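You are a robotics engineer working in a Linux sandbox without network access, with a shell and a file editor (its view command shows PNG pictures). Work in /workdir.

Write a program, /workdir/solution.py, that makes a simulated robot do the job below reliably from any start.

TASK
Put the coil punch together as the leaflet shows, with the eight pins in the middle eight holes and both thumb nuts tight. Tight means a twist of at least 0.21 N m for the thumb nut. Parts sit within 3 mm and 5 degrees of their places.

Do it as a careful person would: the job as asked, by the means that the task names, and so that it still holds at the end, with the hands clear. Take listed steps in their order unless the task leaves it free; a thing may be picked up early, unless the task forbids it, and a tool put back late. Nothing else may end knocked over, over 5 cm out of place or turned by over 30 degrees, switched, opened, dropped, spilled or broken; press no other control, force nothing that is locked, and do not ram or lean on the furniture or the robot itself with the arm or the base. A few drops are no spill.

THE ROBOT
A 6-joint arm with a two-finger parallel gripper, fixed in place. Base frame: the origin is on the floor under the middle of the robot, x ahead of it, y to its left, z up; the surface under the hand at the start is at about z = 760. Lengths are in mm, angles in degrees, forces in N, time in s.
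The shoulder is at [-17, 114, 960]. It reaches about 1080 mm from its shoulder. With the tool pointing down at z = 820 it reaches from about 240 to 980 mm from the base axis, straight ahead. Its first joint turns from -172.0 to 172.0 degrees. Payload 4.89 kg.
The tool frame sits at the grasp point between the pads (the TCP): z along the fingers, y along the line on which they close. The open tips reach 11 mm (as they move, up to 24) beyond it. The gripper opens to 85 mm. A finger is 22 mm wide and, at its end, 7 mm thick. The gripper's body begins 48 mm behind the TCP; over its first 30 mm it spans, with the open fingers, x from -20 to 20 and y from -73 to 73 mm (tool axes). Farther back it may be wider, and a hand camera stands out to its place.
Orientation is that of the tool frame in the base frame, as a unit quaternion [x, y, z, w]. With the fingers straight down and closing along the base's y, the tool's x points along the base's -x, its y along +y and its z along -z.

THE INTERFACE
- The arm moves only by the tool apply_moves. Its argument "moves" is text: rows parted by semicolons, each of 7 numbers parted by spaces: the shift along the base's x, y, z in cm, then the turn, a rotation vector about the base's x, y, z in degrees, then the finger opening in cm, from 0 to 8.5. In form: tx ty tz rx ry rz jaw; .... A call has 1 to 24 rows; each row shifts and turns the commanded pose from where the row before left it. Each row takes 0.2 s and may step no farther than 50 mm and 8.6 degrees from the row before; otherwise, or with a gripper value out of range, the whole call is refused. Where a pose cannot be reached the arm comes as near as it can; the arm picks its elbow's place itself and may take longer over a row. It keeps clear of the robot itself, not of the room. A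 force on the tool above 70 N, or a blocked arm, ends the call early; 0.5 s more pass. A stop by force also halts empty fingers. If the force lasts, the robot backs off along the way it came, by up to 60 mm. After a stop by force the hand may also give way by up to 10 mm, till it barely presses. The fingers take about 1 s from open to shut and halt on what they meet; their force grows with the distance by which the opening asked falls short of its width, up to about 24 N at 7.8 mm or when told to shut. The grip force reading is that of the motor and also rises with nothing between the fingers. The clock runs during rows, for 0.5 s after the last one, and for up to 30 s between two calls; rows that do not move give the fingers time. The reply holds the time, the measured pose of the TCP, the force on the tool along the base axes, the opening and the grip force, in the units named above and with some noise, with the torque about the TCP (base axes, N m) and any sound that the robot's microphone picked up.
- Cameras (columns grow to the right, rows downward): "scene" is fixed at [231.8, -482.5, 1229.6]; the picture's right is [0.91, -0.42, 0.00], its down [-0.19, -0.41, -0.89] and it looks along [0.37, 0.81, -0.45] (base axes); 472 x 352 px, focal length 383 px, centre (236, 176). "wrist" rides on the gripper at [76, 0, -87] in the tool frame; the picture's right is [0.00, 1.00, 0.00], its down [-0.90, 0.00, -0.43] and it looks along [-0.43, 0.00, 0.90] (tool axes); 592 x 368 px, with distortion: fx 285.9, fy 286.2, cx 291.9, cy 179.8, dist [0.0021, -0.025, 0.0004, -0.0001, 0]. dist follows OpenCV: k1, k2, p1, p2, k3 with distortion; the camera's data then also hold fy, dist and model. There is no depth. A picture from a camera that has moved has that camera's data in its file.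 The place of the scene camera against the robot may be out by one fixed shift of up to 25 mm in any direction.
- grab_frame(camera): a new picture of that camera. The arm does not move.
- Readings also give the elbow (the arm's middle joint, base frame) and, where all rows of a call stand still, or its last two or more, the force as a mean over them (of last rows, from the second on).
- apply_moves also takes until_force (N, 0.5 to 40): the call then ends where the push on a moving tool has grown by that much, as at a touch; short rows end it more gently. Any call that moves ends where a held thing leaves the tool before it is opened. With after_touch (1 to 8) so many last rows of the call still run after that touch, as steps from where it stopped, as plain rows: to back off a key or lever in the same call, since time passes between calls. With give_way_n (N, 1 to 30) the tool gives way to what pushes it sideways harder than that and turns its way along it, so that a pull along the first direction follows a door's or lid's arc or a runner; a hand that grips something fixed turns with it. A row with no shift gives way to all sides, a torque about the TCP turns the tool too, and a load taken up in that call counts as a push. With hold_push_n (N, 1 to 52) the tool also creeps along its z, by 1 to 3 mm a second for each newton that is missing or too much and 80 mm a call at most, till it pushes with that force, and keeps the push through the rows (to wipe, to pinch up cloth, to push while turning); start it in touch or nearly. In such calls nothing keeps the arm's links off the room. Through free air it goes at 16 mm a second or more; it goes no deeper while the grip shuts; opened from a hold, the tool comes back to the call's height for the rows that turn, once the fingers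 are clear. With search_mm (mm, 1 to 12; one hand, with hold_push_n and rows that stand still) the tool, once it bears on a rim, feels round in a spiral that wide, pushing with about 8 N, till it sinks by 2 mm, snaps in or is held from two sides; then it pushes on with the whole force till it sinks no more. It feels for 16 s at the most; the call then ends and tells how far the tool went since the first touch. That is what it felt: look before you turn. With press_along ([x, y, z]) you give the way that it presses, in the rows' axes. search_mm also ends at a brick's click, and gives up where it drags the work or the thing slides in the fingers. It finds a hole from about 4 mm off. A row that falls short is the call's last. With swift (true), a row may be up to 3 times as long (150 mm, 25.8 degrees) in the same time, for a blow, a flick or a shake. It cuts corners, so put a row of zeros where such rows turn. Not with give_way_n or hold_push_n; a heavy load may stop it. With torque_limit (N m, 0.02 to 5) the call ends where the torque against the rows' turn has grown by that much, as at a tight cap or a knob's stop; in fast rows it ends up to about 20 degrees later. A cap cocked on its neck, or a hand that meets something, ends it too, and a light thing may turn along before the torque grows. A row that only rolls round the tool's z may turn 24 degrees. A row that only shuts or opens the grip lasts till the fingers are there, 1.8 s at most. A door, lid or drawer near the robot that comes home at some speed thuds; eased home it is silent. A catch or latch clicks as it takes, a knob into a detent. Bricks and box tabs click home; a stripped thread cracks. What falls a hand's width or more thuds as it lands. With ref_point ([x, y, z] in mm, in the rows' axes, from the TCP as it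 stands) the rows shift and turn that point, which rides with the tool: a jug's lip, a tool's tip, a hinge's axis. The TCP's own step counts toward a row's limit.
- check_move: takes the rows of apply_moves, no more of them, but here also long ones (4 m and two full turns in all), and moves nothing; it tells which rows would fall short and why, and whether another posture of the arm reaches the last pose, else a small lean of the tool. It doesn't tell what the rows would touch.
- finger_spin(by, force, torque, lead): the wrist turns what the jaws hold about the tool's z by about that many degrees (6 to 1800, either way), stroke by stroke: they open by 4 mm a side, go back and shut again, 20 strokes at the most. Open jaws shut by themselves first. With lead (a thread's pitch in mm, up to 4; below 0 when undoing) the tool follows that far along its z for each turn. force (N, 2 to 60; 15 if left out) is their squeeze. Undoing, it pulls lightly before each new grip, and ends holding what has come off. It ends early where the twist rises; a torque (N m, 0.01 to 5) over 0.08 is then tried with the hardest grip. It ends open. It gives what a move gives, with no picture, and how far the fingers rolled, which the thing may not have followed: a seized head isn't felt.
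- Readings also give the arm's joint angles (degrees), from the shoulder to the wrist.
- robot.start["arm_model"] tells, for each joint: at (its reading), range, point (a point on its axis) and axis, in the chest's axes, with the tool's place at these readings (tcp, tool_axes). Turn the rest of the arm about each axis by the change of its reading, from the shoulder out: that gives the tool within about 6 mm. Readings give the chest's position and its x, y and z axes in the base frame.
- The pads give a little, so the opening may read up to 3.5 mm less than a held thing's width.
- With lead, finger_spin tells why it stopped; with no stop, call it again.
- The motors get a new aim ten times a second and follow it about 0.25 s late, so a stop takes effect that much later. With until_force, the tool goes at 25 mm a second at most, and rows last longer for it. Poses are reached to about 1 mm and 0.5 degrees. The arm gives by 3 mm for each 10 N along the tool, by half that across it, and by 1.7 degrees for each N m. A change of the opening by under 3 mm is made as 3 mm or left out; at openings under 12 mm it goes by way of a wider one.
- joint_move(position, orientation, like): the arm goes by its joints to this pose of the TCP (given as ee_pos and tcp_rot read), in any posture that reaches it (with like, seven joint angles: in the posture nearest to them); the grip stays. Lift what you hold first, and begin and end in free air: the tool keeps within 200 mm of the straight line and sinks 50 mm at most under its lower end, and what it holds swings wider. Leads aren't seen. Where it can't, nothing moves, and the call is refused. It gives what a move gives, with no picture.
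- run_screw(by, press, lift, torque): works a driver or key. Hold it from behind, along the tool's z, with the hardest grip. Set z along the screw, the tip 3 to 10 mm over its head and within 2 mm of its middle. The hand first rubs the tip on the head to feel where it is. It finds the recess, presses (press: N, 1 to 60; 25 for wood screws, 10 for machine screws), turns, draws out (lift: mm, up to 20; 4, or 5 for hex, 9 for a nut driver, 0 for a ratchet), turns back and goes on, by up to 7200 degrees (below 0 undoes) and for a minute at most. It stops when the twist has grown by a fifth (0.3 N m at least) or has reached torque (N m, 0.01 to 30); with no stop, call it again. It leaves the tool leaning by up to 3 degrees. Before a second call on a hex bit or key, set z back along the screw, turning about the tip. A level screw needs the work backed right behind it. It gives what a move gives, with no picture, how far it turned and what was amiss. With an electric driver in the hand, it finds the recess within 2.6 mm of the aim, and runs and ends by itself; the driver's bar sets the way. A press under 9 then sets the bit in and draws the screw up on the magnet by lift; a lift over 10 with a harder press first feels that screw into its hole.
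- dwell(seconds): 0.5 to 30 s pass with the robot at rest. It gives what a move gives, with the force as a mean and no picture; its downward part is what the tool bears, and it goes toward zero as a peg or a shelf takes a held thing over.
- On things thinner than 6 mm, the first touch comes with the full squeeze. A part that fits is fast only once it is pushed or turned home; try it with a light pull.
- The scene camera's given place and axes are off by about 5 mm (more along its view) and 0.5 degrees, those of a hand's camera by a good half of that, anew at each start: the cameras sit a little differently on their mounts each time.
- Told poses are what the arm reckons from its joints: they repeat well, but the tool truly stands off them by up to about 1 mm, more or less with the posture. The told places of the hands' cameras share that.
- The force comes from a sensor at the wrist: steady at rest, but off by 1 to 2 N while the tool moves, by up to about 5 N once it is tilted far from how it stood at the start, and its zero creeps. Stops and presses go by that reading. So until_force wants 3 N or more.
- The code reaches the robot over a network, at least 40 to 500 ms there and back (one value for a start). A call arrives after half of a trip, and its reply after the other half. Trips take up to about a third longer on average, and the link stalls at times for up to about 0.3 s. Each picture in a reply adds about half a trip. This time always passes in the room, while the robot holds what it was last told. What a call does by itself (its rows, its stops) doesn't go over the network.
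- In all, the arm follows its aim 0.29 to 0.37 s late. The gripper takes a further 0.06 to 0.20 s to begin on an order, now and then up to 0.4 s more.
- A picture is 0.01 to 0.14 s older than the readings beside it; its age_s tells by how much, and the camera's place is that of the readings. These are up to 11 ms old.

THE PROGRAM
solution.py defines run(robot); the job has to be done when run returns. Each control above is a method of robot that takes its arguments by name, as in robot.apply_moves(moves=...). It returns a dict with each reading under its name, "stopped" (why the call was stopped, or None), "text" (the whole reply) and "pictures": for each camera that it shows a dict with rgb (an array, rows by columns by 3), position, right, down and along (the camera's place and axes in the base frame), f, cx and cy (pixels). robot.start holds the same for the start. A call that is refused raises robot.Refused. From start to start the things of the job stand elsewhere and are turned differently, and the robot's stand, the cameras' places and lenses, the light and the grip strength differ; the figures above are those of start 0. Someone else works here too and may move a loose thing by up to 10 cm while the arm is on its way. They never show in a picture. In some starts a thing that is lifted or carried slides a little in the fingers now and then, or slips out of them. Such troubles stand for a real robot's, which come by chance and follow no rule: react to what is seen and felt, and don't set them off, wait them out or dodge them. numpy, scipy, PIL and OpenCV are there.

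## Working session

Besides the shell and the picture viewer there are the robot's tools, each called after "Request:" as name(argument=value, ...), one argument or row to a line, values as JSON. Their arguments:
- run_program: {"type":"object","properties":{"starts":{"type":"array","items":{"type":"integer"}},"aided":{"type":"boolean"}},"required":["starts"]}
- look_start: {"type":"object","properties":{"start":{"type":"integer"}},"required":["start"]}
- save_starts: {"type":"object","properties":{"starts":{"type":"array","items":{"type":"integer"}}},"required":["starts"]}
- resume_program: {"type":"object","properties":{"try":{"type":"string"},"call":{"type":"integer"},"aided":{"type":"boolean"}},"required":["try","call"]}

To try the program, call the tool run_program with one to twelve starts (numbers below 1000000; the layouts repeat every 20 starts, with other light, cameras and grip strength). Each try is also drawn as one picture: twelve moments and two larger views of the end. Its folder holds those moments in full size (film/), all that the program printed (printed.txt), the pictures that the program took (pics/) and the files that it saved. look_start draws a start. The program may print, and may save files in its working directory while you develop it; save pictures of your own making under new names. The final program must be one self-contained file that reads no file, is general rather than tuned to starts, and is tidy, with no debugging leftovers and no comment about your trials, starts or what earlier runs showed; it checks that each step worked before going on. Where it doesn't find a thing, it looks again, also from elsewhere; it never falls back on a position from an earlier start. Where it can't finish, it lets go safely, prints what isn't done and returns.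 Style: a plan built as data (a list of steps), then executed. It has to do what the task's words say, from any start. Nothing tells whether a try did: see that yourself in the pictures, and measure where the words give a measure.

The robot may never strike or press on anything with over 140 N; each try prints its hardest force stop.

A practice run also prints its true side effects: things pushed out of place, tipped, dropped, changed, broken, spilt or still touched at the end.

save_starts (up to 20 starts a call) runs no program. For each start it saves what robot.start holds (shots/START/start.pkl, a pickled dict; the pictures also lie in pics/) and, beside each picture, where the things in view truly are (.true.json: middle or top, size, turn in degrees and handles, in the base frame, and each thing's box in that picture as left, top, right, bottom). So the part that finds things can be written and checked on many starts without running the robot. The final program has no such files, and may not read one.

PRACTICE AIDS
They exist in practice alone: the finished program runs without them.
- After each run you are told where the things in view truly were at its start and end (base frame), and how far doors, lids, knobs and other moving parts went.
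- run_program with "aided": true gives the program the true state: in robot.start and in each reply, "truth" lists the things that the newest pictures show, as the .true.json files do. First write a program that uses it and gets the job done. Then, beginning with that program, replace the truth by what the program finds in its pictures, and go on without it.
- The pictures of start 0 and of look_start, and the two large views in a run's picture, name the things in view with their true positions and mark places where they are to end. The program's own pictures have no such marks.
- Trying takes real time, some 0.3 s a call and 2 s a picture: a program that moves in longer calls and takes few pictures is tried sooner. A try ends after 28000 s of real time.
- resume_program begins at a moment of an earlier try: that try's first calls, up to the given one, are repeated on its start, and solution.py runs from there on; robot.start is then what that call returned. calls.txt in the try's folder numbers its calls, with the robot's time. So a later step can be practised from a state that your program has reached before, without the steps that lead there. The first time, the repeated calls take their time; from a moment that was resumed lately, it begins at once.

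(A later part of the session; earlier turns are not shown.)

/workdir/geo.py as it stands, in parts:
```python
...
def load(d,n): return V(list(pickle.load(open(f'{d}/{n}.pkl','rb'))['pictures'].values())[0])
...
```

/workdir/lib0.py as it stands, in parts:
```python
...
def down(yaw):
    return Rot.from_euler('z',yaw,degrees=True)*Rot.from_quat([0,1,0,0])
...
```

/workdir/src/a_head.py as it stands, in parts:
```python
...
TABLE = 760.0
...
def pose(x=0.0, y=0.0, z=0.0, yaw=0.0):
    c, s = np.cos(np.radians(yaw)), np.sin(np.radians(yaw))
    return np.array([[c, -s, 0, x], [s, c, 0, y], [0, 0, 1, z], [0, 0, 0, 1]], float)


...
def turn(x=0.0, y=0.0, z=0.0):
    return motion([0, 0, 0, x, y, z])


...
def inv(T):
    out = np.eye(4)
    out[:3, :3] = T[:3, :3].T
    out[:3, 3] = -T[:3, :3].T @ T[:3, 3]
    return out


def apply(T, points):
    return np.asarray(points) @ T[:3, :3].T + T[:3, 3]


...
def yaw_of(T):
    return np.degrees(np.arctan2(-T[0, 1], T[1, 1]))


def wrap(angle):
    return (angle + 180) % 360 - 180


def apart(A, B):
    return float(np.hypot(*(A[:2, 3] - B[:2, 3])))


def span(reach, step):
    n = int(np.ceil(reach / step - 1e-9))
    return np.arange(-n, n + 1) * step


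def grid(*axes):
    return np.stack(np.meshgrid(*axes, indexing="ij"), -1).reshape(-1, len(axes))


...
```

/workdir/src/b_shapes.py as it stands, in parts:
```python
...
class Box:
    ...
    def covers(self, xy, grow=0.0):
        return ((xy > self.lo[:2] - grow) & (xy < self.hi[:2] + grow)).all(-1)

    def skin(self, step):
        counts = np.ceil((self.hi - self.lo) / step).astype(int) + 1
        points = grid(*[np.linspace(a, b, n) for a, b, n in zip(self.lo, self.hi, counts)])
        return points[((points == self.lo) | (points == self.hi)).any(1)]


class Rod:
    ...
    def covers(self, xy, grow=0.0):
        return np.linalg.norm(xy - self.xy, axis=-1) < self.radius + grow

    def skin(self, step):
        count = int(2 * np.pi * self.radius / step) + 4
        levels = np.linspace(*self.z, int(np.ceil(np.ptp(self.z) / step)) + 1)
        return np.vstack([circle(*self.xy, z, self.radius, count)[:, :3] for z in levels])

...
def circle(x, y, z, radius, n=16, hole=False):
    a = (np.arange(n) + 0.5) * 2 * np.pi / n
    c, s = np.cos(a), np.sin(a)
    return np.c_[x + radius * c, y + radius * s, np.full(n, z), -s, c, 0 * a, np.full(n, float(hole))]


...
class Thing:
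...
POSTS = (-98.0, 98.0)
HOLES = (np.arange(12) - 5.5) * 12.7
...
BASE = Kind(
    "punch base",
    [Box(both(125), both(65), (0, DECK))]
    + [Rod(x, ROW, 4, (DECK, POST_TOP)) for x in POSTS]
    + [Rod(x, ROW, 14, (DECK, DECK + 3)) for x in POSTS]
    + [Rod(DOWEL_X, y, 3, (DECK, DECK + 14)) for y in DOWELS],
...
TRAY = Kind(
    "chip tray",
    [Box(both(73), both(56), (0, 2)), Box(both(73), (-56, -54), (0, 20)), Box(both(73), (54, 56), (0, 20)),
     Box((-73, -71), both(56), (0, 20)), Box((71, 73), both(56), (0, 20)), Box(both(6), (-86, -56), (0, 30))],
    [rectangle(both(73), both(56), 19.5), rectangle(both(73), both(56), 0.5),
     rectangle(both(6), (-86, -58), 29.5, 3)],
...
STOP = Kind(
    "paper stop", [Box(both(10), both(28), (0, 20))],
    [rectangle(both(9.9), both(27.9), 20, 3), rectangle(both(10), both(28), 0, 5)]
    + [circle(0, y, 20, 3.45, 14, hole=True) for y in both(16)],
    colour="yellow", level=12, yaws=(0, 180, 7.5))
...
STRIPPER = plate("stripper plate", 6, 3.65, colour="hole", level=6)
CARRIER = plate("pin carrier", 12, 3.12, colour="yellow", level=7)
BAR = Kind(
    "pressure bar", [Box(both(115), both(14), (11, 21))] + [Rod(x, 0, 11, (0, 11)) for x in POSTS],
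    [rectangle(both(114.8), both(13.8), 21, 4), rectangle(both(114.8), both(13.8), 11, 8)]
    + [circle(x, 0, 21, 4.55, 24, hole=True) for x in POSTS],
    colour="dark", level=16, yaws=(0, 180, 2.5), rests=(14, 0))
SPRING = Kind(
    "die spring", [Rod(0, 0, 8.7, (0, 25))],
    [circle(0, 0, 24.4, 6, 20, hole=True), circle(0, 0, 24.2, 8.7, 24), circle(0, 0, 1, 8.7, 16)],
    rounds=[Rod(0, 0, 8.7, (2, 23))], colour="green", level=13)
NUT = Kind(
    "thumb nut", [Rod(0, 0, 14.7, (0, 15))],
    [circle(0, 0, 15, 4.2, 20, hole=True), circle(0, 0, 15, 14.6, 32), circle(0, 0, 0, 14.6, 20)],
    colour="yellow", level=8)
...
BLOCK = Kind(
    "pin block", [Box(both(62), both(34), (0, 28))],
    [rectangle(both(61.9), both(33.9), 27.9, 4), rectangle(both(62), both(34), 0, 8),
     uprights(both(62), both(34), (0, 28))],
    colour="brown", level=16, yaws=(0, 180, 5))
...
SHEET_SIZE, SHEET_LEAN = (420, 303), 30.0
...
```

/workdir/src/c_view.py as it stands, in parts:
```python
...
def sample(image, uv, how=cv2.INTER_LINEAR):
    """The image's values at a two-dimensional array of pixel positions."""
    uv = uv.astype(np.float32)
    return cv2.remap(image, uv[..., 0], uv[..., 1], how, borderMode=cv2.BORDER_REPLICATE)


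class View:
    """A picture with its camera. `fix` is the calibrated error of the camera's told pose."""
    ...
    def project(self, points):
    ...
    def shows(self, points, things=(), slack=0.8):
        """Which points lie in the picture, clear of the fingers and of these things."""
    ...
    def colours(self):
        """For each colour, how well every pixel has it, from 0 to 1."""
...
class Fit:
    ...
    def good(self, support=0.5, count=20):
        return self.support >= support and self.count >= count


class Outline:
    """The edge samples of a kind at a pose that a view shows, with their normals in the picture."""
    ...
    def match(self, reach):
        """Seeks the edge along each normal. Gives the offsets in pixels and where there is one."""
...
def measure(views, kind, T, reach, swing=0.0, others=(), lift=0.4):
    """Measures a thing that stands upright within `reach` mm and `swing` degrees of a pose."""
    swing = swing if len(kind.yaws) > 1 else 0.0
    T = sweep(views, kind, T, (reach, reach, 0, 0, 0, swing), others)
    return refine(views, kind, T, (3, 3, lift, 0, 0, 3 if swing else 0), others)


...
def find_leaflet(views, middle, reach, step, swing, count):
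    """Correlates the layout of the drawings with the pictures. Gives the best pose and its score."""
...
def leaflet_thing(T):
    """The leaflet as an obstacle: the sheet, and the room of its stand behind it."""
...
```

Request:
run_program(
  starts=[20,21,22,23,24,25,26,27,28,29],
)

```text
start 20: the program ran to its end; ended at 30 s after 22 calls; force stops 0; side effects: none; picture: runs/007_start20/film.png
truly, at the start (base frame, mm): punch base middle [603.0, 352.0, 823.0], turned 41.0 degrees; chip tray middle [783.0, 71.0, 775.0], turned -87.0 degrees; paper stop middle [465.0, 135.0, 770.0], turned -8.0 degrees; stripper plate middle [566.0, 625.0, 777.0], turned -58.0 degrees; pin carrier middle [622.0, 659.0, 780.0], turned -58.0 degrees; pressure bar middle [677.0, 693.0, 784.0], turned -58.0 degrees; punch pin middle [620.0, 133.0, 790.0], turned -93.0 degrees; punch pin middle [619.0, 103.0, 790.0], turned -93.0 degrees; punch pin middle [617.0, 73.0, 790.0], turned -93.0 degrees; punch pin middle [615.0, 43.0, 790.0], turned -93.0 degrees; punch pin middle [655.0, 101.0, 790.0], turned -93.0 degrees; punch pin middle [653.0, 71.0, 790.0], turned -93.0 degrees; punch pin middle [651.0, 41.0, 790.0], turned -93.0 degrees; die spring middle [551.0, 112.0, 772.0], turned 6.0 degrees; die spring middle [439.0, 15.0, 772.0], turned -79.0 degrees; thumb nut middle [537.0, 55.0, 767.0], turned -61.0 degrees
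truly, at the end (base frame, mm): punch base middle [603.0, 352.0, 823.0], turned 41.0 degrees; chip tray middle [783.0, 71.0, 775.0], turned -87.0 degrees; paper stop middle [465.0, 135.0, 770.0], turned -8.0 degrees; stripper plate middle [566.0, 625.0, 777.0], turned -58.0 degrees; pin carrier middle [622.0, 659.0, 780.0], turned -58.0 degrees; pressure bar middle [677.0, 693.0, 784.0], turned -58.0 degrees; punch pin middle [620.0, 133.0, 790.0], turned -93.0 degrees; punch pin middle [619.0, 103.0, 790.0], turned -93.0 degrees; punch pin middle [617.0, 73.0, 790.0], turned -93.0 degrees; punch pin middle [615.0, 43.0, 790.0], turned -93.0 degrees; punch pin middle [655.0, 101.0, 790.0], turned -93.0 degrees; punch pin middle [653.0, 71.0, 790.0], turned -93.0 degrees; punch pin middle [651.0, 41.0, 790.0], turned -93.0 degrees; die spring middle [551.0, 112.0, 772.0], turned 6.0 degrees; die spring middle [439.0, 15.0, 772.0], turned -79.0 degrees; thumb nut middle [537.0, 55.0, 767.0], turned -61.0 degrees
[930. 562.] -88.66666666666667 0.5074318568550135

start 21: the program ran to its end; ended at 36 s after 22 calls; force stops 0; side effects: none; picture: runs/007_start21/film.png
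truly, at the start (base frame, mm): punch base middle [700.0, 161.0, 823.0], turned -90.0 degrees; chip tray middle [1010.0, -80.0, 775.0], turned 37.0 degrees; paper stop middle [484.0, -203.0, 770.0], turned -69.0 degrees; stripper plate middle [598.0, 491.0, 777.0], turned -80.0 degrees; pin carrier middle [662.0, 503.0, 780.0], turned -80.0 degrees; pressure bar middle [814.0, 421.0, 770.0], turned 85.0 degrees; punch pin middle [715.0, -25.0, 790.0], turned -85.0 degrees; punch pin middle [718.0, -55.0, 790.0], turned -85.0 degrees; punch pin middle [721.0, -85.0, 790.0], turned -85.0 degrees; punch pin middle [724.0, -115.0, 790.0], turned -85.0 degrees; punch pin middle [751.0, -22.0, 790.0], turned -85.0 degrees; punch pin middle [754.0, -52.0, 790.0], turned -85.0 degrees; punch pin middle [757.0, -82.0, 790.0], turned -85.0 degrees; punch pin middle [759.0, -111.0, 790.0], turned -85.0 degrees; die spring middle [595.0, 200.0, 772.0], turned -130.0 degrees; die spring middle [538.0, 204.0, 772.0], turned -106.0 degrees
truly, at the end (base frame, mm): punch base middle [700.0, 161.0, 823.0], turned -90.0 degrees; chip tray middle [1010.0, -80.0, 775.0], turned 37.0 degrees; paper stop middle [484.0, -203.0, 770.0], turned -69.0 degrees; stripper plate middle [598.0, 491.0, 777.0], turned -80.0 degrees; pin carrier middle [662.0, 503.0, 780.0], turned -80.0 degrees; pressure bar middle [814.0, 421.0, 770.0], turned 85.0 degrees; punch pin middle [715.0, -25.0, 790.0], turned -85.0 degrees; punch pin middle [718.0, -55.0, 790.0], turned -85.0 degrees; punch pin middle [721.0, -85.0, 790.0], turned -85.0 degrees; punch pin middle [724.0, -115.0, 790.0], turned -85.0 degrees; punch pin middle [751.0, -22.0, 790.0], turned -85.0 degrees; punch pin middle [754.0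, -52.0, 790.0], turned -85.0 degrees; punch pin middle [757.0, -82.0, 790.0], turned -85.0 degrees; punch pin middle [759.0, -111.0, 790.0], turned -85.0 degrees; die spring middle [595.0, 200.0, 772.0], turned -130.0 degrees; die spring middle [538.0, 204.0, 772.0], turned -106.0 degrees
[872. 338.] -87.33333333333334 0.581010542626287

start 22: the program ran to its end; ended at 35 s after 22 calls; force stops 0; side effects: none; picture: runs/007_start22/film.png
truly, at the start (base frame, mm): punch base middle [728.0, 342.0, 823.0], turned -94.0 degrees; chip tray middle [846.0, 74.0, 775.0], turned -166.0 degrees; paper stop middle [493.0, -7.0, 770.0], turned -27.0 degrees; stripper plate middle [603.0, 684.0, 777.0], turned -122.0 degrees; pin carrier middle [658.0, 650.0, 780.0], turned -122.0 degrees; pressure bar middle [713.0, 616.0, 784.0], turned -122.0 degrees; punch pin middle [655.0, 146.0, 790.0], turned -89.0 degrees; punch pin middle [656.0, 116.0, 790.0], turned -89.0 degrees; punch pin middle [656.0, 86.0, 790.0], turned -89.0 degrees; punch pin middle [656.0, 56.0, 790.0], turned -89.0 degrees; punch pin middle [691.0, 146.0, 790.0], turned -89.0 degrees; punch pin middle [692.0, 116.0, 790.0], turned -89.0 degrees; punch pin middle [692.0, 86.0, 790.0], turned -89.0 degrees; punch pin middle [692.0, 56.0, 790.0], turned -89.0 degrees; die spring middle [568.0, 464.0, 772.0], turned 25.0 degrees; die spring middle [598.0, 379.0, 772.0], turned 83.0 degrees
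truly, at the end (base frame, mm): punch base middle [728.0, 342.0, 823.0], turned -94.0 degrees; chip tray middle [846.0, 74.0, 775.0], turned -166.0 degrees; paper stop middle [493.0, -7.0, 770.0], turned -27.0 degrees; stripper plate middle [603.0, 684.0, 777.0], turned -122.0 degrees; pin carrier middle [658.0, 650.0, 780.0], turned -122.0 degrees; pressure bar middle [713.0, 616.0, 784.0], turned -122.0 degrees; punch pin middle [655.0, 146.0, 790.0], turned -89.0 degrees; punch pin middle [656.0, 116.0, 790.0], turned -89.0 degrees; punch pin middle [656.0, 86.0, 790.0], turned -89.0 degrees; punch pin middle [656.0, 56.0, 790.0], turned -89.0 degrees; punch pin middle [691.0, 146.0, 790.0], turned -89.0 degrees; punch pin middle [692.0, 116.0, 790.0], turned -89.0 degrees; punch pin middle [692.0, 86.0, 790.0], turned -89.0 degrees; punch pin middle [692.0, 56.0, 790.0], turned -89.0 degrees; die spring middle [568.0, 464.0, 772.0], turned 25.0 degrees; die spring middle [598.0, 379.0, 772.0], turned 83.0 degrees
[890. 504.] -98.66666666666667 0.6330193886852442

start 23: the program ran to its end; ended at 29 s after 22 calls; force stops 0; side effects: none; picture: runs/007_start23/film.png
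truly, at the start (base frame, mm): punch base middle [583.0, 167.0, 823.0], turned 166.0 degrees; chip tray middle [868.0, -67.0, 775.0], turned -102.0 degrees; paper stop middle [372.0, 74.0, 770.0], turned 176.0 degrees; stripper plate middle [537.0, 463.0, 777.0], turned -124.0 degrees; pin carrier middle [591.0, 426.0, 780.0], turned -124.0 degrees; pressure bar middle [775.0, 328.0, 770.0], turned -91.0 degrees; punch pin middle [632.0, -44.0, 790.0], turned -95.0 degrees; punch pin middle [630.0, -74.0, 790.0], turned -95.0 degrees; punch pin middle [627.0, -104.0, 790.0], turned -95.0 degrees; punch pin middle [625.0, -134.0, 790.0], turned -95.0 degrees; punch pin middle [668.0, -47.0, 790.0], turned -95.0 degrees; punch pin middle [665.0, -77.0, 790.0], turned -95.0 degrees; punch pin middle [663.0, -107.0, 790.0], turned -95.0 degrees; punch pin middle [661.0, -137.0, 790.0], turned -95.0 degrees; die spring middle [670.0, 12.0, 772.0], turned -37.0 degrees; die spring middle [758.0, 164.0, 772.0], turned 26.0 degrees
truly, at the end (base frame, mm): punch base middle [583.0, 167.0, 823.0], turned 166.0 degrees; chip tray middle [868.0, -67.0, 775.0], turned -102.0 degrees; paper stop middle [372.0, 74.0, 770.0], turned 176.0 degrees; stripper plate middle [537.0, 463.0, 777.0], turned -124.0 degrees; pin carrier middle [591.0, 426.0, 780.0], turned -124.0 degrees; pressure bar middle [775.0, 328.0, 770.0], turned -91.0 degrees; punch pin middle [632.0, -44.0, 790.0], turned -95.0 degrees; punch pin middle [630.0, -74.0, 790.0], turned -95.0 degrees; punch pin middle [627.0, -104.0, 790.0], turned -95.0 degrees; punch pin middle [625.0, -134.0, 790.0], turned -95.0 degrees; punch pin middle [668.0, -47.0, 790.0], turned -95.0 degrees; punch pin middle [665.0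, -77.0, 790.0], turned -95.0 degrees; punch pin middle [663.0, -107.0, 790.0], turned -95.0 degrees; punch pin middle [661.0, -137.0, 790.0], turned -95.0 degrees; die spring middle [670.0, 12.0, 772.0], turned -37.0 degrees; die spring middle [758.0, 164.0, 772.0], turned 26.0 degrees
[810. 262.] -92.66666666666666 0.6185283132783852

start 24: the program ran to its end; ended at 37 s after 22 calls; force stops 0; side effects: none; picture: runs/007_start24/film.png
truly, at the start (base frame, mm): punch base middle [750.0, 301.0, 823.0], turned -94.0 degrees; chip tray middle [990.0, 11.0, 775.0], turned 83.0 degrees; paper stop middle [634.0, 178.0, 770.0], turned 16.0 degrees; stripper plate middle [625.0, 607.0, 777.0], turned -85.0 degrees; pin carrier middle [690.0, 612.0, 780.0], turned -85.0 degrees; pressure bar middle [755.0, 617.0, 784.0], turned -85.0 degrees; punch pin middle [708.0, 35.0, 790.0], turned -112.0 degrees; punch pin middle [753.0, 50.0, 790.0], turned -112.0 degrees; punch pin middle [741.0, 22.0, 790.0], turned -112.0 degrees; die spring middle [494.0, 102.0, 772.0], turned 171.0 degrees; die spring middle [561.0, 145.0, 772.0], turned 132.0 degrees; thumb nut middle [635.0, -18.0, 767.0], turned -71.0 degrees; thumb nut middle [702.0, -39.0, 767.0], turned -114.0 degrees; pin block middle [741.0, 70.0, 774.0], turned -112.0 degrees; purple notebook middle [829.0, -176.0, 778.0], turned 80.0 degrees; purple notebook middle [831.0, -164.0, 771.0], turned -100.0 degrees
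truly, at the end (base frame, mm): punch base middle [750.0, 301.0, 823.0], turned -94.0 degrees; chip tray middle [990.0, 11.0, 775.0], turned 83.0 degrees; paper stop middle [634.0, 178.0, 770.0], turned 16.0 degrees; stripper plate middle [625.0, 607.0, 777.0], turned -85.0 degrees; pin carrier middle [690.0, 612.0, 780.0], turned -85.0 degrees; pressure bar middle [755.0, 617.0, 784.0], turned -85.0 degrees; die spring middle [494.0, 102.0, 772.0], turned 171.0 degrees; die spring middle [561.0, 145.0, 772.0], turned 132.0 degrees; thumb nut middle [635.0, -18.0, 767.0], turned -71.0 degrees; thumb nut middle [702.0, -39.0, 767.0], turned -114.0 degrees; bar rest middle [690.0, 612.0, 767.0], turned -85.0 degrees
[908. 398.] -98.0 0.575080729938989

start 25: the program ran to its end; ended at 32 s after 22 calls; force stops 0; side effects: none; picture: runs/007_start25/film.png
truly, at the start (base frame, mm): punch base middle [527.0, 352.0, 823.0], turned -99.0 degrees; chip tray middle [939.0, 66.0, 775.0], turned 11.0 degrees; paper stop middle [589.0, 71.0, 770.0], turned 10.0 degrees; stripper plate middle [569.0, 625.0, 777.0], turned -96.0 degrees; pin carrier middle [634.0, 619.0, 780.0], turned -96.0 degrees; pressure bar middle [699.0, 613.0, 784.0], turned -96.0 degrees; punch pin middle [735.0, 126.0, 790.0], turned -105.0 degrees; punch pin middle [728.0, 97.0, 790.0], turned -105.0 degrees; punch pin middle [720.0, 68.0, 790.0], turned -105.0 degrees; punch pin middle [713.0, 39.0, 790.0], turned -105.0 degrees; punch pin middle [763.0, 88.0, 790.0], turned -105.0 degrees; punch pin middle [755.0, 59.0, 790.0], turned -105.0 degrees; punch pin middle [747.0, 30.0, 790.0], turned -105.0 degrees; die spring middle [742.0, 300.0, 772.0], turned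 -96.0 degrees; die spring middle [694.0, 216.0, 772.0], turned -66.0 degrees; thumb nut middle [650.0, 124.0, 767.0], turned 159.0 degrees
truly, at the end (base frame, mm): punch base middle [527.0, 352.0, 823.0], turned -99.0 degrees; chip tray middle [939.0, 66.0, 775.0], turned 11.0 degrees; paper stop middle [589.0, 71.0, 770.0], turned 10.0 degrees; stripper plate middle [569.0, 625.0, 777.0], turned -96.0 degrees; pin carrier middle [634.0, 619.0, 780.0], turned -96.0 degrees; pressure bar middle [699.0, 613.0, 784.0], turned -96.0 degrees; punch pin middle [735.0, 126.0, 790.0], turned -105.0 degrees; punch pin middle [728.0, 97.0, 790.0], turned -105.0 degrees; punch pin middle [720.0, 68.0, 790.0], turned -105.0 degrees; punch pin middle [713.0, 39.0, 790.0], turned -105.0 degrees; punch pin middle [755.0, 59.0, 790.0], turned -105.0 degrees; punch pin middle [747.0, 30.0, 790.0], turned -105.0 degrees; die spring middle [742.0, 300.0, 772.0], turned -96.0 degrees; die spring middle [694.0, 216.0, 772.0], turned -66.0 degrees; thumb nut middle [650.0, 124.0, 767.0], turned 159.0 degrees; thumb nut middle [449.0, 38.0, 767.0], turned 165.0 degrees
[868. 438.] -104.0 0.49919843868591746

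start 26: the program ran to its end; ended at 33 s after 26 calls; force stops 0; side effects: none; picture: runs/007_start26/film.png
truly, at the start (base frame, mm): punch base middle [721.0, 270.0, 823.0], turned -85.0 degrees; chip tray middle [1043.0, 63.0, 775.0], turned 10.0 degrees; paper stop middle [665.0, -159.0, 770.0], turned 94.0 degrees; stripper plate middle [623.0, 588.0, 777.0], turned -91.0 degrees; pin carrier middle [688.0, 587.0, 780.0], turned -91.0 degrees; pressure bar middle [753.0, 587.0, 784.0], turned -91.0 degrees; punch pin middle [836.0, 129.0, 790.0], turned -92.0 degrees; punch pin middle [834.0, 99.0, 790.0], turned -92.0 degrees; punch pin middle [833.0, 69.0, 790.0], turned -92.0 degrees; punch pin middle [832.0, 39.0, 790.0], turned -92.0 degrees; punch pin middle [872.0, 128.0, 790.0], turned -92.0 degrees; punch pin middle [870.0, 98.0, 790.0], turned -92.0 degrees; punch pin middle [869.0, 68.0, 790.0], turned -92.0 degrees; punch pin middle [868.0, 38.0, 790.0], turned -92.0 degrees; die spring middle [886.0, -66.0, 772.0], turned 131.0 degrees; die spring middle [871.0, 361.0, 772.0], turned -127.0 degrees
truly, at the end (base frame, mm): punch base middle [721.0, 270.0, 823.0], turned -85.0 degrees; chip tray middle [1043.0, 63.0, 775.0], turned 10.0 degrees; paper stop middle [665.0, -159.0, 770.0], turned 94.0 degrees; stripper plate middle [623.0, 588.0, 777.0], turned -91.0 degrees; pin carrier middle [688.0, 587.0, 780.0], turned -91.0 degrees; pressure bar middle [753.0, 587.0, 784.0], turned -91.0 degrees; punch pin middle [836.0, 129.0, 790.0], turned -92.0 degrees; punch pin middle [834.0, 99.0, 790.0], turned -92.0 degrees; punch pin middle [833.0, 69.0, 790.0], turned -92.0 degrees; punch pin middle [832.0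, 39.0, 790.0], turned -92.0 degrees; punch pin middle [872.0, 128.0, 790.0], turned -92.0 degrees; punch pin middle [870.0, 98.0, 790.0], turned -92.0 degrees; punch pin middle [869.0, 68.0, 790.0], turned -92.0 degrees; punch pin middle [868.0, 38.0, 790.0], turned -92.0 degrees; die spring middle [886.0, -66.0, 772.0], turned 131.0 degrees; die spring middle [871.0, 361.0, 772.0], turned -127.0 degrees
[970. 468.] -82.66666666666667 0.6029217245193798

start 27: the program ran to its end; ended at 36 s after 22 calls; force stops 0; side effects: none; picture: runs/007_start27/film.png
truly, at the start (base frame, mm): punch base middle [424.0, 305.0, 823.0], turned -66.0 degrees; chip tray middle [674.0, 231.0, 775.0], turned 168.0 degrees; paper stop middle [598.0, -258.0, 770.0], turned -61.0 degrees; stripper plate middle [593.0, 543.0, 777.0], turned -81.0 degrees; pin carrier middle [657.0, 553.0, 780.0], turned -81.0 degrees; pressure bar middle [721.0, 563.0, 784.0], turned -81.0 degrees; punch pin middle [626.0, 23.0, 790.0], turned -81.0 degrees; punch pin middle [631.0, -7.0, 790.0], turned -81.0 degrees; punch pin middle [636.0, -37.0, 790.0], turned -81.0 degrees; punch pin middle [640.0, -66.0, 790.0], turned -81.0 degrees; punch pin middle [661.0, 28.0, 790.0], turned -81.0 degrees; punch pin middle [666.0, -1.0, 790.0], turned -81.0 degrees; punch pin middle [671.0, -31.0, 790.0], turned -81.0 degrees; punch pin middle [676.0, -60.0, 790.0], turned -81.0 degrees; die spring middle [733.0, 6.0, 772.0], turned -172.0 degrees; die spring middle [549.0, 63.0, 772.0], turned 125.0 degrees
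truly, at the end (base frame, mm): punch base middle [424.0, 305.0, 823.0], turned -66.0 degrees; chip tray middle [674.0, 231.0, 775.0], turned 168.0 degrees; paper stop middle [598.0, -258.0, 770.0], turned -61.0 degrees; stripper plate middle [593.0, 543.0, 777.0], turned -81.0 degrees; pin carrier middle [657.0, 553.0, 780.0], turned -81.0 degrees; pressure bar middle [721.0, 563.0, 784.0], turned -81.0 degrees; punch pin middle [626.0, 23.0, 790.0], turned -81.0 degrees; punch pin middle [631.0, -7.0, 790.0], turned -81.0 degrees; punch pin middle [636.0, -37.0, 790.0], turned -81.0 degrees; punch pin middle [640.0, -66.0, 790.0], turned -81.0 degrees; punch pin middle [666.0, -1.0, 790.0], turned -81.0 degrees; punch pin middle [671.0, -31.0, 790.0], turned -81.0 degrees; punch pin middle [676.0, -60.0, 790.0], turned -81.0 degrees; die spring middle [733.0, 6.0, 772.0], turned -172.0 degrees; die spring middle [549.0, 63.0, 772.0], turned 125.0 degrees; thumb nut middle [436.0, 41.0, 767.0], turned -56.0 degrees
[872. 266.] -91.33333333333333 0.6135233024292085

start 28: the program ran to its end; ended at 29 s after 22 calls; force stops 0; side effects: none; picture: runs/007_start28/film.png
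truly, at the start (base frame, mm): punch base middle [732.0, 236.0, 823.0], turned -91.0 degrees; chip tray middle [850.0, -36.0, 775.0], turned -113.0 degrees; paper stop middle [587.0, 122.0, 770.0], turned -33.0 degrees; stripper plate middle [632.0, 549.0, 777.0], turned -91.0 degrees; pin carrier middle [697.0, 549.0, 780.0], turned -91.0 degrees; pressure bar middle [817.0, 510.0, 770.0], turned -89.0 degrees; punch pin middle [685.0, 65.0, 790.0], turned -96.0 degrees; punch pin middle [682.0, 35.0, 790.0], turned -96.0 degrees; punch pin middle [678.0, 5.0, 790.0], turned -96.0 degrees; punch pin middle [675.0, -24.0, 790.0], turned -96.0 degrees; punch pin middle [721.0, 61.0, 790.0], turned -96.0 degrees; punch pin middle [717.0, 31.0, 790.0], turned -96.0 degrees; punch pin middle [714.0, 1.0, 790.0], turned -96.0 degrees; punch pin middle [711.0, -28.0, 790.0], turned -96.0 degrees; die spring middle [572.0, 340.0, 772.0], turned -166.0 degrees; die spring middle [627.0, -73.0, 772.0], turned -139.0 degrees
truly, at the end (base frame, mm): punch base middle [732.0, 236.0, 823.0], turned -91.0 degrees; chip tray middle [850.0, -36.0, 775.0], turned -113.0 degrees; paper stop middle [587.0, 122.0, 770.0], turned -33.0 degrees; stripper plate middle [632.0, 549.0, 777.0], turned -91.0 degrees; pin carrier middle [697.0, 549.0, 780.0], turned -91.0 degrees; pressure bar middle [817.0, 510.0, 770.0], turned -89.0 degrees; punch pin middle [685.0, 65.0, 790.0], turned -96.0 degrees; punch pin middle [682.0, 35.0, 790.0], turned -96.0 degrees; punch pin middle [678.0, 5.0, 790.0], turned -96.0 degrees; punch pin middle [675.0, -24.0, 790.0], turned -96.0 degrees; punch pin middle [721.0, 61.0, 790.0], turned -96.0 degrees; punch pin middle [717.0, 31.0, 790.0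], turned -96.0 degrees; punch pin middle [714.0, 1.0, 790.0], turned -96.0 degrees; punch pin middle [711.0, -28.0, 790.0], turned -96.0 degrees; die spring middle [572.0, 340.0, 772.0], turned -166.0 degrees; die spring middle [627.0, -73.0, 772.0], turned -139.0 degrees
[850. 328.] -85.33333333333333 0.6412437512629827

start 29: the program ran to its end; ended at 34 s after 26 calls; force stops 0; side effects: none; picture: runs/007_start29/film.png
truly, at the start (base frame, mm): punch base middle [756.0, 185.0, 823.0], turned -116.0 degrees; chip tray middle [1021.0, -74.0, 775.0], turned 121.0 degrees; paper stop middle [559.0, -21.0, 770.0], turned 73.0 degrees; stripper plate middle [689.0, 460.0, 777.0], turned -61.0 degrees; pin carrier middle [746.0, 491.0, 780.0], turned -61.0 degrees; pressure bar middle [913.0, 520.0, 770.0], turned -84.0 degrees; punch pin middle [809.0, -34.0, 790.0], turned -80.0 degrees; punch pin middle [814.0, -64.0, 790.0], turned -80.0 degrees; punch pin middle [819.0, -94.0, 790.0], turned -80.0 degrees; punch pin middle [824.0, -123.0, 790.0], turned -80.0 degrees; punch pin middle [844.0, -28.0, 790.0], turned -80.0 degrees; punch pin middle [849.0, -58.0, 790.0], turned -80.0 degrees; punch pin middle [855.0, -87.0, 790.0], turned -80.0 degrees; punch pin middle [860.0, -117.0, 790.0], turned -80.0 degrees; die spring middle [759.0, -261.0, 772.0], turned 2.0 degrees; die spring middle [693.0, 0.0, 772.0], turned -118.0 degrees
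truly, at the end (base frame, mm): punch base middle [756.0, 185.0, 823.0], turned -116.0 degrees; chip tray middle [1021.0, -74.0, 775.0], turned 121.0 degrees; paper stop middle [559.0, -21.0, 770.0], turned 73.0 degrees; stripper plate middle [689.0, 460.0, 777.0], turned -61.0 degrees; pin carrier middle [746.0, 491.0, 780.0], turned -61.0 degrees; pressure bar middle [913.0, 520.0, 770.0], turned -84.0 degrees; punch pin middle [809.0, -34.0, 790.0], turned -80.0 degrees; punch pin middle [814.0, -64.0, 790.0], turned -80.0 degrees; punch pin middle [819.0, -94.0, 790.0], turned -80.0 degrees; punch pin middle [824.0, -123.0, 790.0], turned -80.0 degrees; punch pin middle [844.0, -28.0, 790.0], turned -80.0 degrees; punch pin middle [849.0, -58.0, 790.0], turned -80.0 degrees; punch pin middle [855.0, -87.0, 790.0], turned -80.0 degrees; punch pin middle [860.0, -117.0, 790.0], turned -80.0 degrees; die spring middle [759.0, -261.0, 772.0], turned 2.0 degrees; die spring middle [693.0, 0.0, 772.0], turned -118.0 degrees
[1020.  310.] -91.33333333333333 0.637397558440981
```

```bash
cd /workdir; cat > src/d_find.py <<'E'
# ---------------------------------------------------------------- finding things

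class Map:
    """Pictures laid out on a level plane, over a window of the table."""
    CELL = 2.0

    def __init__(self, views, low, high, leaflet):
        self.views, self.low, self.leaflet = views, np.array(low, float), leaflet
        axes = [np.arange(a, b, self.CELL) for a, b in zip(low, high)]
        self.xy = grid(*axes).reshape(len(axes[0]), len(axes[1]), 2)

    @cached_property
    def weights(self):
        """How much each view counts in each cell: most where it looks straight down."""
        coarse = self.xy[::4, ::4]
        points = np.c_[coarse.reshape(-1, 2), np.full(coarse[..., 0].size, TABLE + 14)]
        out = []
        for view in self.views:
            rays = points - view.eye
            seen = view.shows(points, slack=4) & ~behind_leaflet(self.leaflet, view.eye, points)
            weight = seen * (rays[:, 2] ** 2 / (rays ** 2).sum(1)) ** 6 * (300 / rays[:, 2]) ** 2
            weight = weight.reshape(coarse.shape[:2]).astype(np.float32)
            weight = cv2.blur(cv2.erode(weight, np.ones((3, 3))), (2, 2))
            out.append(np.kron(weight, np.ones((4, 4), np.float32))[:len(self.xy), :self.xy.shape[1]])
        return out

    def layers(self, colour, height):
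        """For each view that adds to the map: its weights, and the colour on the plane at that height."""
        points = np.dstack([self.xy, np.full(self.xy.shape[:2], TABLE + height)])
        for view, weight in zip(self.views, self.weights):
            if weight.any():
                window = ndimage.find_objects((weight > 0).astype(np.uint8))[0]
                layer = np.zeros_like(weight)
                layer[window] = sample(view.colours[colour], view.project(points[window]))
                yield weight, layer

    def blend(self, colour, height):
        total = sum(weight * layer for weight, layer in self.layers(colour, height))
        return np.float32(total / (sum(self.weights) + 1e-9))

    def ever(self, colour, height):
        """Where at least one view sees the colour."""
        return sum((weight > 0) & (layer > 0.5) for weight, layer in self.layers(colour, height)) > 0

    def stencil(self, kind, yaw):
        """Adds up the colour where the kind has it, and takes off what lies around."""
        offsets = span(kind.radius + 14, self.CELL)
        xy = grid(offsets, offsets).reshape(len(offsets), -1, 2) @ pose(yaw=yaw)[:2, :2]
        on = kind.covers(xy)
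        off = kind.covers(xy, 13) & ~kind.covers(xy, 5)
        for patch in kind.bare:
            on, off = on & ~patch.covers(xy), off | patch.covers(xy, -3)
        if kind.colour == "hole":
            gap = np.min([np.hypot(xy[..., 0] - x, xy[..., 1]) for x in (*HOLES, *POSTS)], axis=0)
            on, off = gap < 3, (gap > 5.5) & kind.covers(xy, -3)
        return np.float32(on / on.sum() - off / off.sum())

    def candidates(self, kind, taken, count):
        """The likeliest poses of a kind, away from the things already known."""
        layer = self.blend(kind.colour, kind.rests[0] + kind.level)
        for thing in taken:
            layer[thing.covers(self.xy, 4)] = 0
        yaws = np.arange(*kind.yaws) if len(kind.yaws) > 1 else kind.yaws
        best, heading = np.full(layer.shape, -1, np.float32), np.zeros(layer.shape)
        for yaw in yaws:
            score = cv2.filter2D(layer, -1, self.stencil(kind, yaw), borderType=cv2.BORDER_CONSTANT)
            heading[score > best] = yaw
            best = np.maximum(best, score)
        for _ in range(count):
            cell = np.unravel_index(best.argmax(), best.shape)
            if best[cell] < 0.25:
                return
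            yield pose(*self.xy[cell], TABLE, heading[cell]), float(best[cell])
            best[np.linalg.norm(self.xy - self.xy[cell], axis=-1) < 25] = 0

    def best_views(self, kind, T):
        points = apply(T, kind.skin[::7])
        merit = [view.shows(points, slack=2).mean() ** 3 / np.linalg.norm(view.eye - T[:3, 3]) ** 3
                 for view in self.views]
        return [self.views[i] for i in np.argsort(merit)[::-1][:2] if merit[i] > 0.4 * max(merit)]

    def find(self, kind, taken=(), count=1):
        """Up to `count` things of a kind, each confirmed by its edges."""
        found = []
        for T, score in self.candidates(kind, taken, count + 2):
            views = self.best_views(kind, T)
            flips = (0, 180) if kind in (STRIPPER, CARRIER, BASE) else (0,)
            fits = [measure(views, kind, T @ pose(z=rest, yaw=flip), 10, 5, lift=2)
                    for rest in kind.rests for flip in flips] if views else []
            fit = max(fits, key=lambda f: f.support, default=None)
            if fit and fit.good(0.45):
                found.append((fit.support * score, Thing(kind, fit.pose)))
        things = []
        for _, thing in sorted(found, key=lambda entry: -entry[0]):
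            if len(things) < count and all(apart(thing.pose, other.pose) > kind.radius for other in things):
                things.append(thing)
        return things


def behind_leaflet(leaflet, eye, points, margin=12):
    """Which points the leaflet hides from the eye, or has right behind them."""
    back = inv(leaflet.pose @ turn(x=90 - SHEET_LEAN))
    eye, points = apply(back, eye), apply(back, points)
    share = eye[2] / (eye[2] - points[:, 2] + 1e-9)
    x, y, _ = (eye + (points - eye) * share[:, None]).T
    return ((share > 0) & (share < 1.02) & (abs(x) < SHEET_SIZE[0] / 2 + margin)
            & (y > 0) & (y < SHEET_SIZE[1] + margin))

E
cat src/a_head.py src/b_shapes.py src/c_view.py src/d_find.py src/e_arm.py > core.py
cat > devlib.py <<'E'
import pickle,json,time,glob,sys
from PIL import Image
from core import *
np.set_printoptions(precision=1,suppress=True,linewidth=200)
PIC0=pickle.load(open('/workdir/shots/0/start.pkl','rb'))['pictures']['wrist']
def mkview(rgb,told,tool,opening,fix=np.eye(4)):
    p=dict(PIC0);p.update(rgb=rgb,right=told[:3,0],down=told[:3,1],along=told[:3,2],position=told[:3,3]); return View(p,fix,tool,opening)
def truth(s):
    T={}
    for c in ['scene','wrist']:
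        for t in json.load(open(f'/workdir/shots/{s%20}/pics/000_{c}.true.json'))['things']: T[(t['name'],tuple(t['centre']))]=t
    return list(T.values())
def overlay(view,things,sc=2,others=()):
    im=cv2.resize(view.rgb.astype(np.uint8),None,fx=sc,fy=sc,interpolation=cv2.INTER_CUBIC)
    for t in things:
        o=Outline(view,t.kind,t.pose,others)
        if len(o.uv)<4: continue
        m,f=o.match(1.5)
        for u,ok in zip((o.uv+.5)*sc-.5,f&(abs(m)<.7)): cv2.circle(im,tuple(np.round(u).astype(int).tolist()),1,(0,255,0) if ok else (255,0,255),-1)
    return im
def tile(ims,nc,fn='/workdir/v/s.png'):
    ims=list(ims)
    while len(ims)%nc: ims.append(ims[0]*0)
    Image.fromarray(np.vstack([np.hstack(ims[i:i+nc]) for i in range(0,len(ims),nc)])).save(fn)
E
cat > t_find.py <<'E'
from devlib import *
ims=[]
for f in sorted(glob.glob(sys.argv[1])):
    s=int(f.split('start')[1].split('/')[0]); d=pickle.load(open(f,'rb')); views=[mkview(*x) for x in d['views']]
    t0=time.time()
    T,sc=find_leaflet(views,d['leaf'],(180,180),18,12,18); T,sc=find_leaflet(views,T,(16,16),4,5,10)
    leaf=leaflet_thing(T); t1=time.time()
    M=Map(views,(250,T[1,3]-850),(1200,T[1,3]+480),leaf)
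    taken=[];tr=truth(s);line=''
    for k,n in ((BASE,1),(TRAY,1),(BLOCK,1),(CARRIER,1),(STRIPPER,1),(BAR,1),(STOP,1),(NUT,2),(SPRING,2)):
        th=M.find(k,taken,n); taken+=th
        if len(th)<n: line+=f' MISSING {k.name};'
        for t in th:
            c=[x for x in tr if x['name']==k.name]
            if not c: continue
            c=min(c,key=lambda x:np.hypot(*(np.array(x['centre'][:2])-t.pose[:2,3])))
            p=apply(t.pose,[0,-15 if k is TRAY else 0,0])
            e=np.hypot(*(np.array(c['centre'][:2])-p[:2])); a=wrap(yaw_of(t.pose)-c['yaw']) if len(k.yaws)>1 else 0
            if k in(BAR,STOP): a=(a+90)%180-90
            line+=f' {k.name.split()[-1][:5]} {e:.0f}/{a:.0f}/{t.pose[2,3]-c["foot_top_z"][0]:.0f}'
    print(s,T[:2,3],round(yaw_of(T)),round(sc,2),f'{t1-t0:.1f}s {time.time()-t1:.1f}s',line,flush=True)
    P=np.dstack([M.xy,np.full(M.xy.shape[:2],TABLE+14)])
    im=sum(w[...,None]*sample(v.rgb,v.project(P)) for v,w in zip(views,M.weights))/(sum(M.weights)[...,None]+1e-9)
    for t in taken+[leaf]:
        m=t.covers(M.xy); im[m&~ndimage.binary_erosion(m)]=(255,0,255)
    ims.append(im.astype(np.uint8)[::-1,::-1])
tile([i[:,:664] for i in ims[:6]],3)
E
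OMP_NUM_THREADS=1 python3 t_find.py 'runs/007*/survey.pkl'
```

```text
20 [826. 404.] -92 0.63 2.2s 14.6s  base 5/-1/-5 tray 4/-0/-5 carri 5/-1/-3 plate 6/-1/-3 bar 7/-1/-5 stop 6/-0/-8 sprin 6/0/-7 sprin 5/0/-5
21 [858. 334.] -87 0.57 1.8s 13.1s  base 2/0/-6 tray 5/-0/-6 carri 2/1/-4 plate 3/0/-4 bar 1/1/-1 stop 3/0/-5 sprin 4/0/-4 sprin 0/0/1
22 [876. 494.] -99 0.63 1.7s 12.6s  base 3/0/3 tray 4/0/4 carri 2/0/2 plate 2/0/3 bar 2/0/2 stop 2/0/2 sprin 2/0/2 sprin 2/0/3
23 [818. 270.] -91 0.6 1.7s 12.8s  base 2/-0/-1 tray 1/-0/-1 carri 2/0/-2 plate 1/0/-0 bar 2/1/-3 stop 1/0/-2 sprin 2/0/1 sprin 2/0/-1
24 [922. 430.] -97 0.57 1.7s 13.2s  base 4/-1/-4 tray 6/-0/-2 carri 4/-1/-4 plate 4/-1/-3 bar 4/-1/-4 stop 3/-0/-5 sprin 5/0/-7 sprin 5/0/-6
25 [862. 456.] -103 0.6 1.8s 14.7s  base 4/0/0 tray 5/0/-1 carri 5/0/-3 plate 5/0/-2 bar 5/0/-6 stop 5/0/-3 sprin 5/0/-4 sprin 4/0/-1
26 [942. 392.] -85 0.67 2.3s 15.6s  base 3/-0/-1 tray 5/-1/0 carri 4/0/-0 plate 4/0/1 bar 4/0/0 stop 3/-1/0 nut 4/0/-1 nut 3/0/-1 sprin 4/0/-1 sprin 4/0/-0
27 [832. 252.] -91 0.58 1.9s 14.4s  base 2/-0/-2 tray 4/0/-1 carri 2/-0/-4 plate 2/-0/-4 bar 1/-0/-5 stop 3/-0/-2 sprin 3/0/-1 sprin 3/0/-0
28 [872. 342.] -85 0.58 1.9s 15.9s  base 3/-0/-2 tray 3/-0/-0 carri 4/0/-4 plate 5/0/-3 bar 5/0/-3 stop 5/0/-4 sprin 4/0/-3 sprin 4/0/-0
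29 [978. 288.] -92 0.66 2.8s 17.2s  base 2/0/2 tray 4/-0/-1 carri 3/-0/1 plate 3/-0/-0 bar 3/0/-1 stop 4/0/-0 sprin 3/0/-1 sprin 4/0/-0
```

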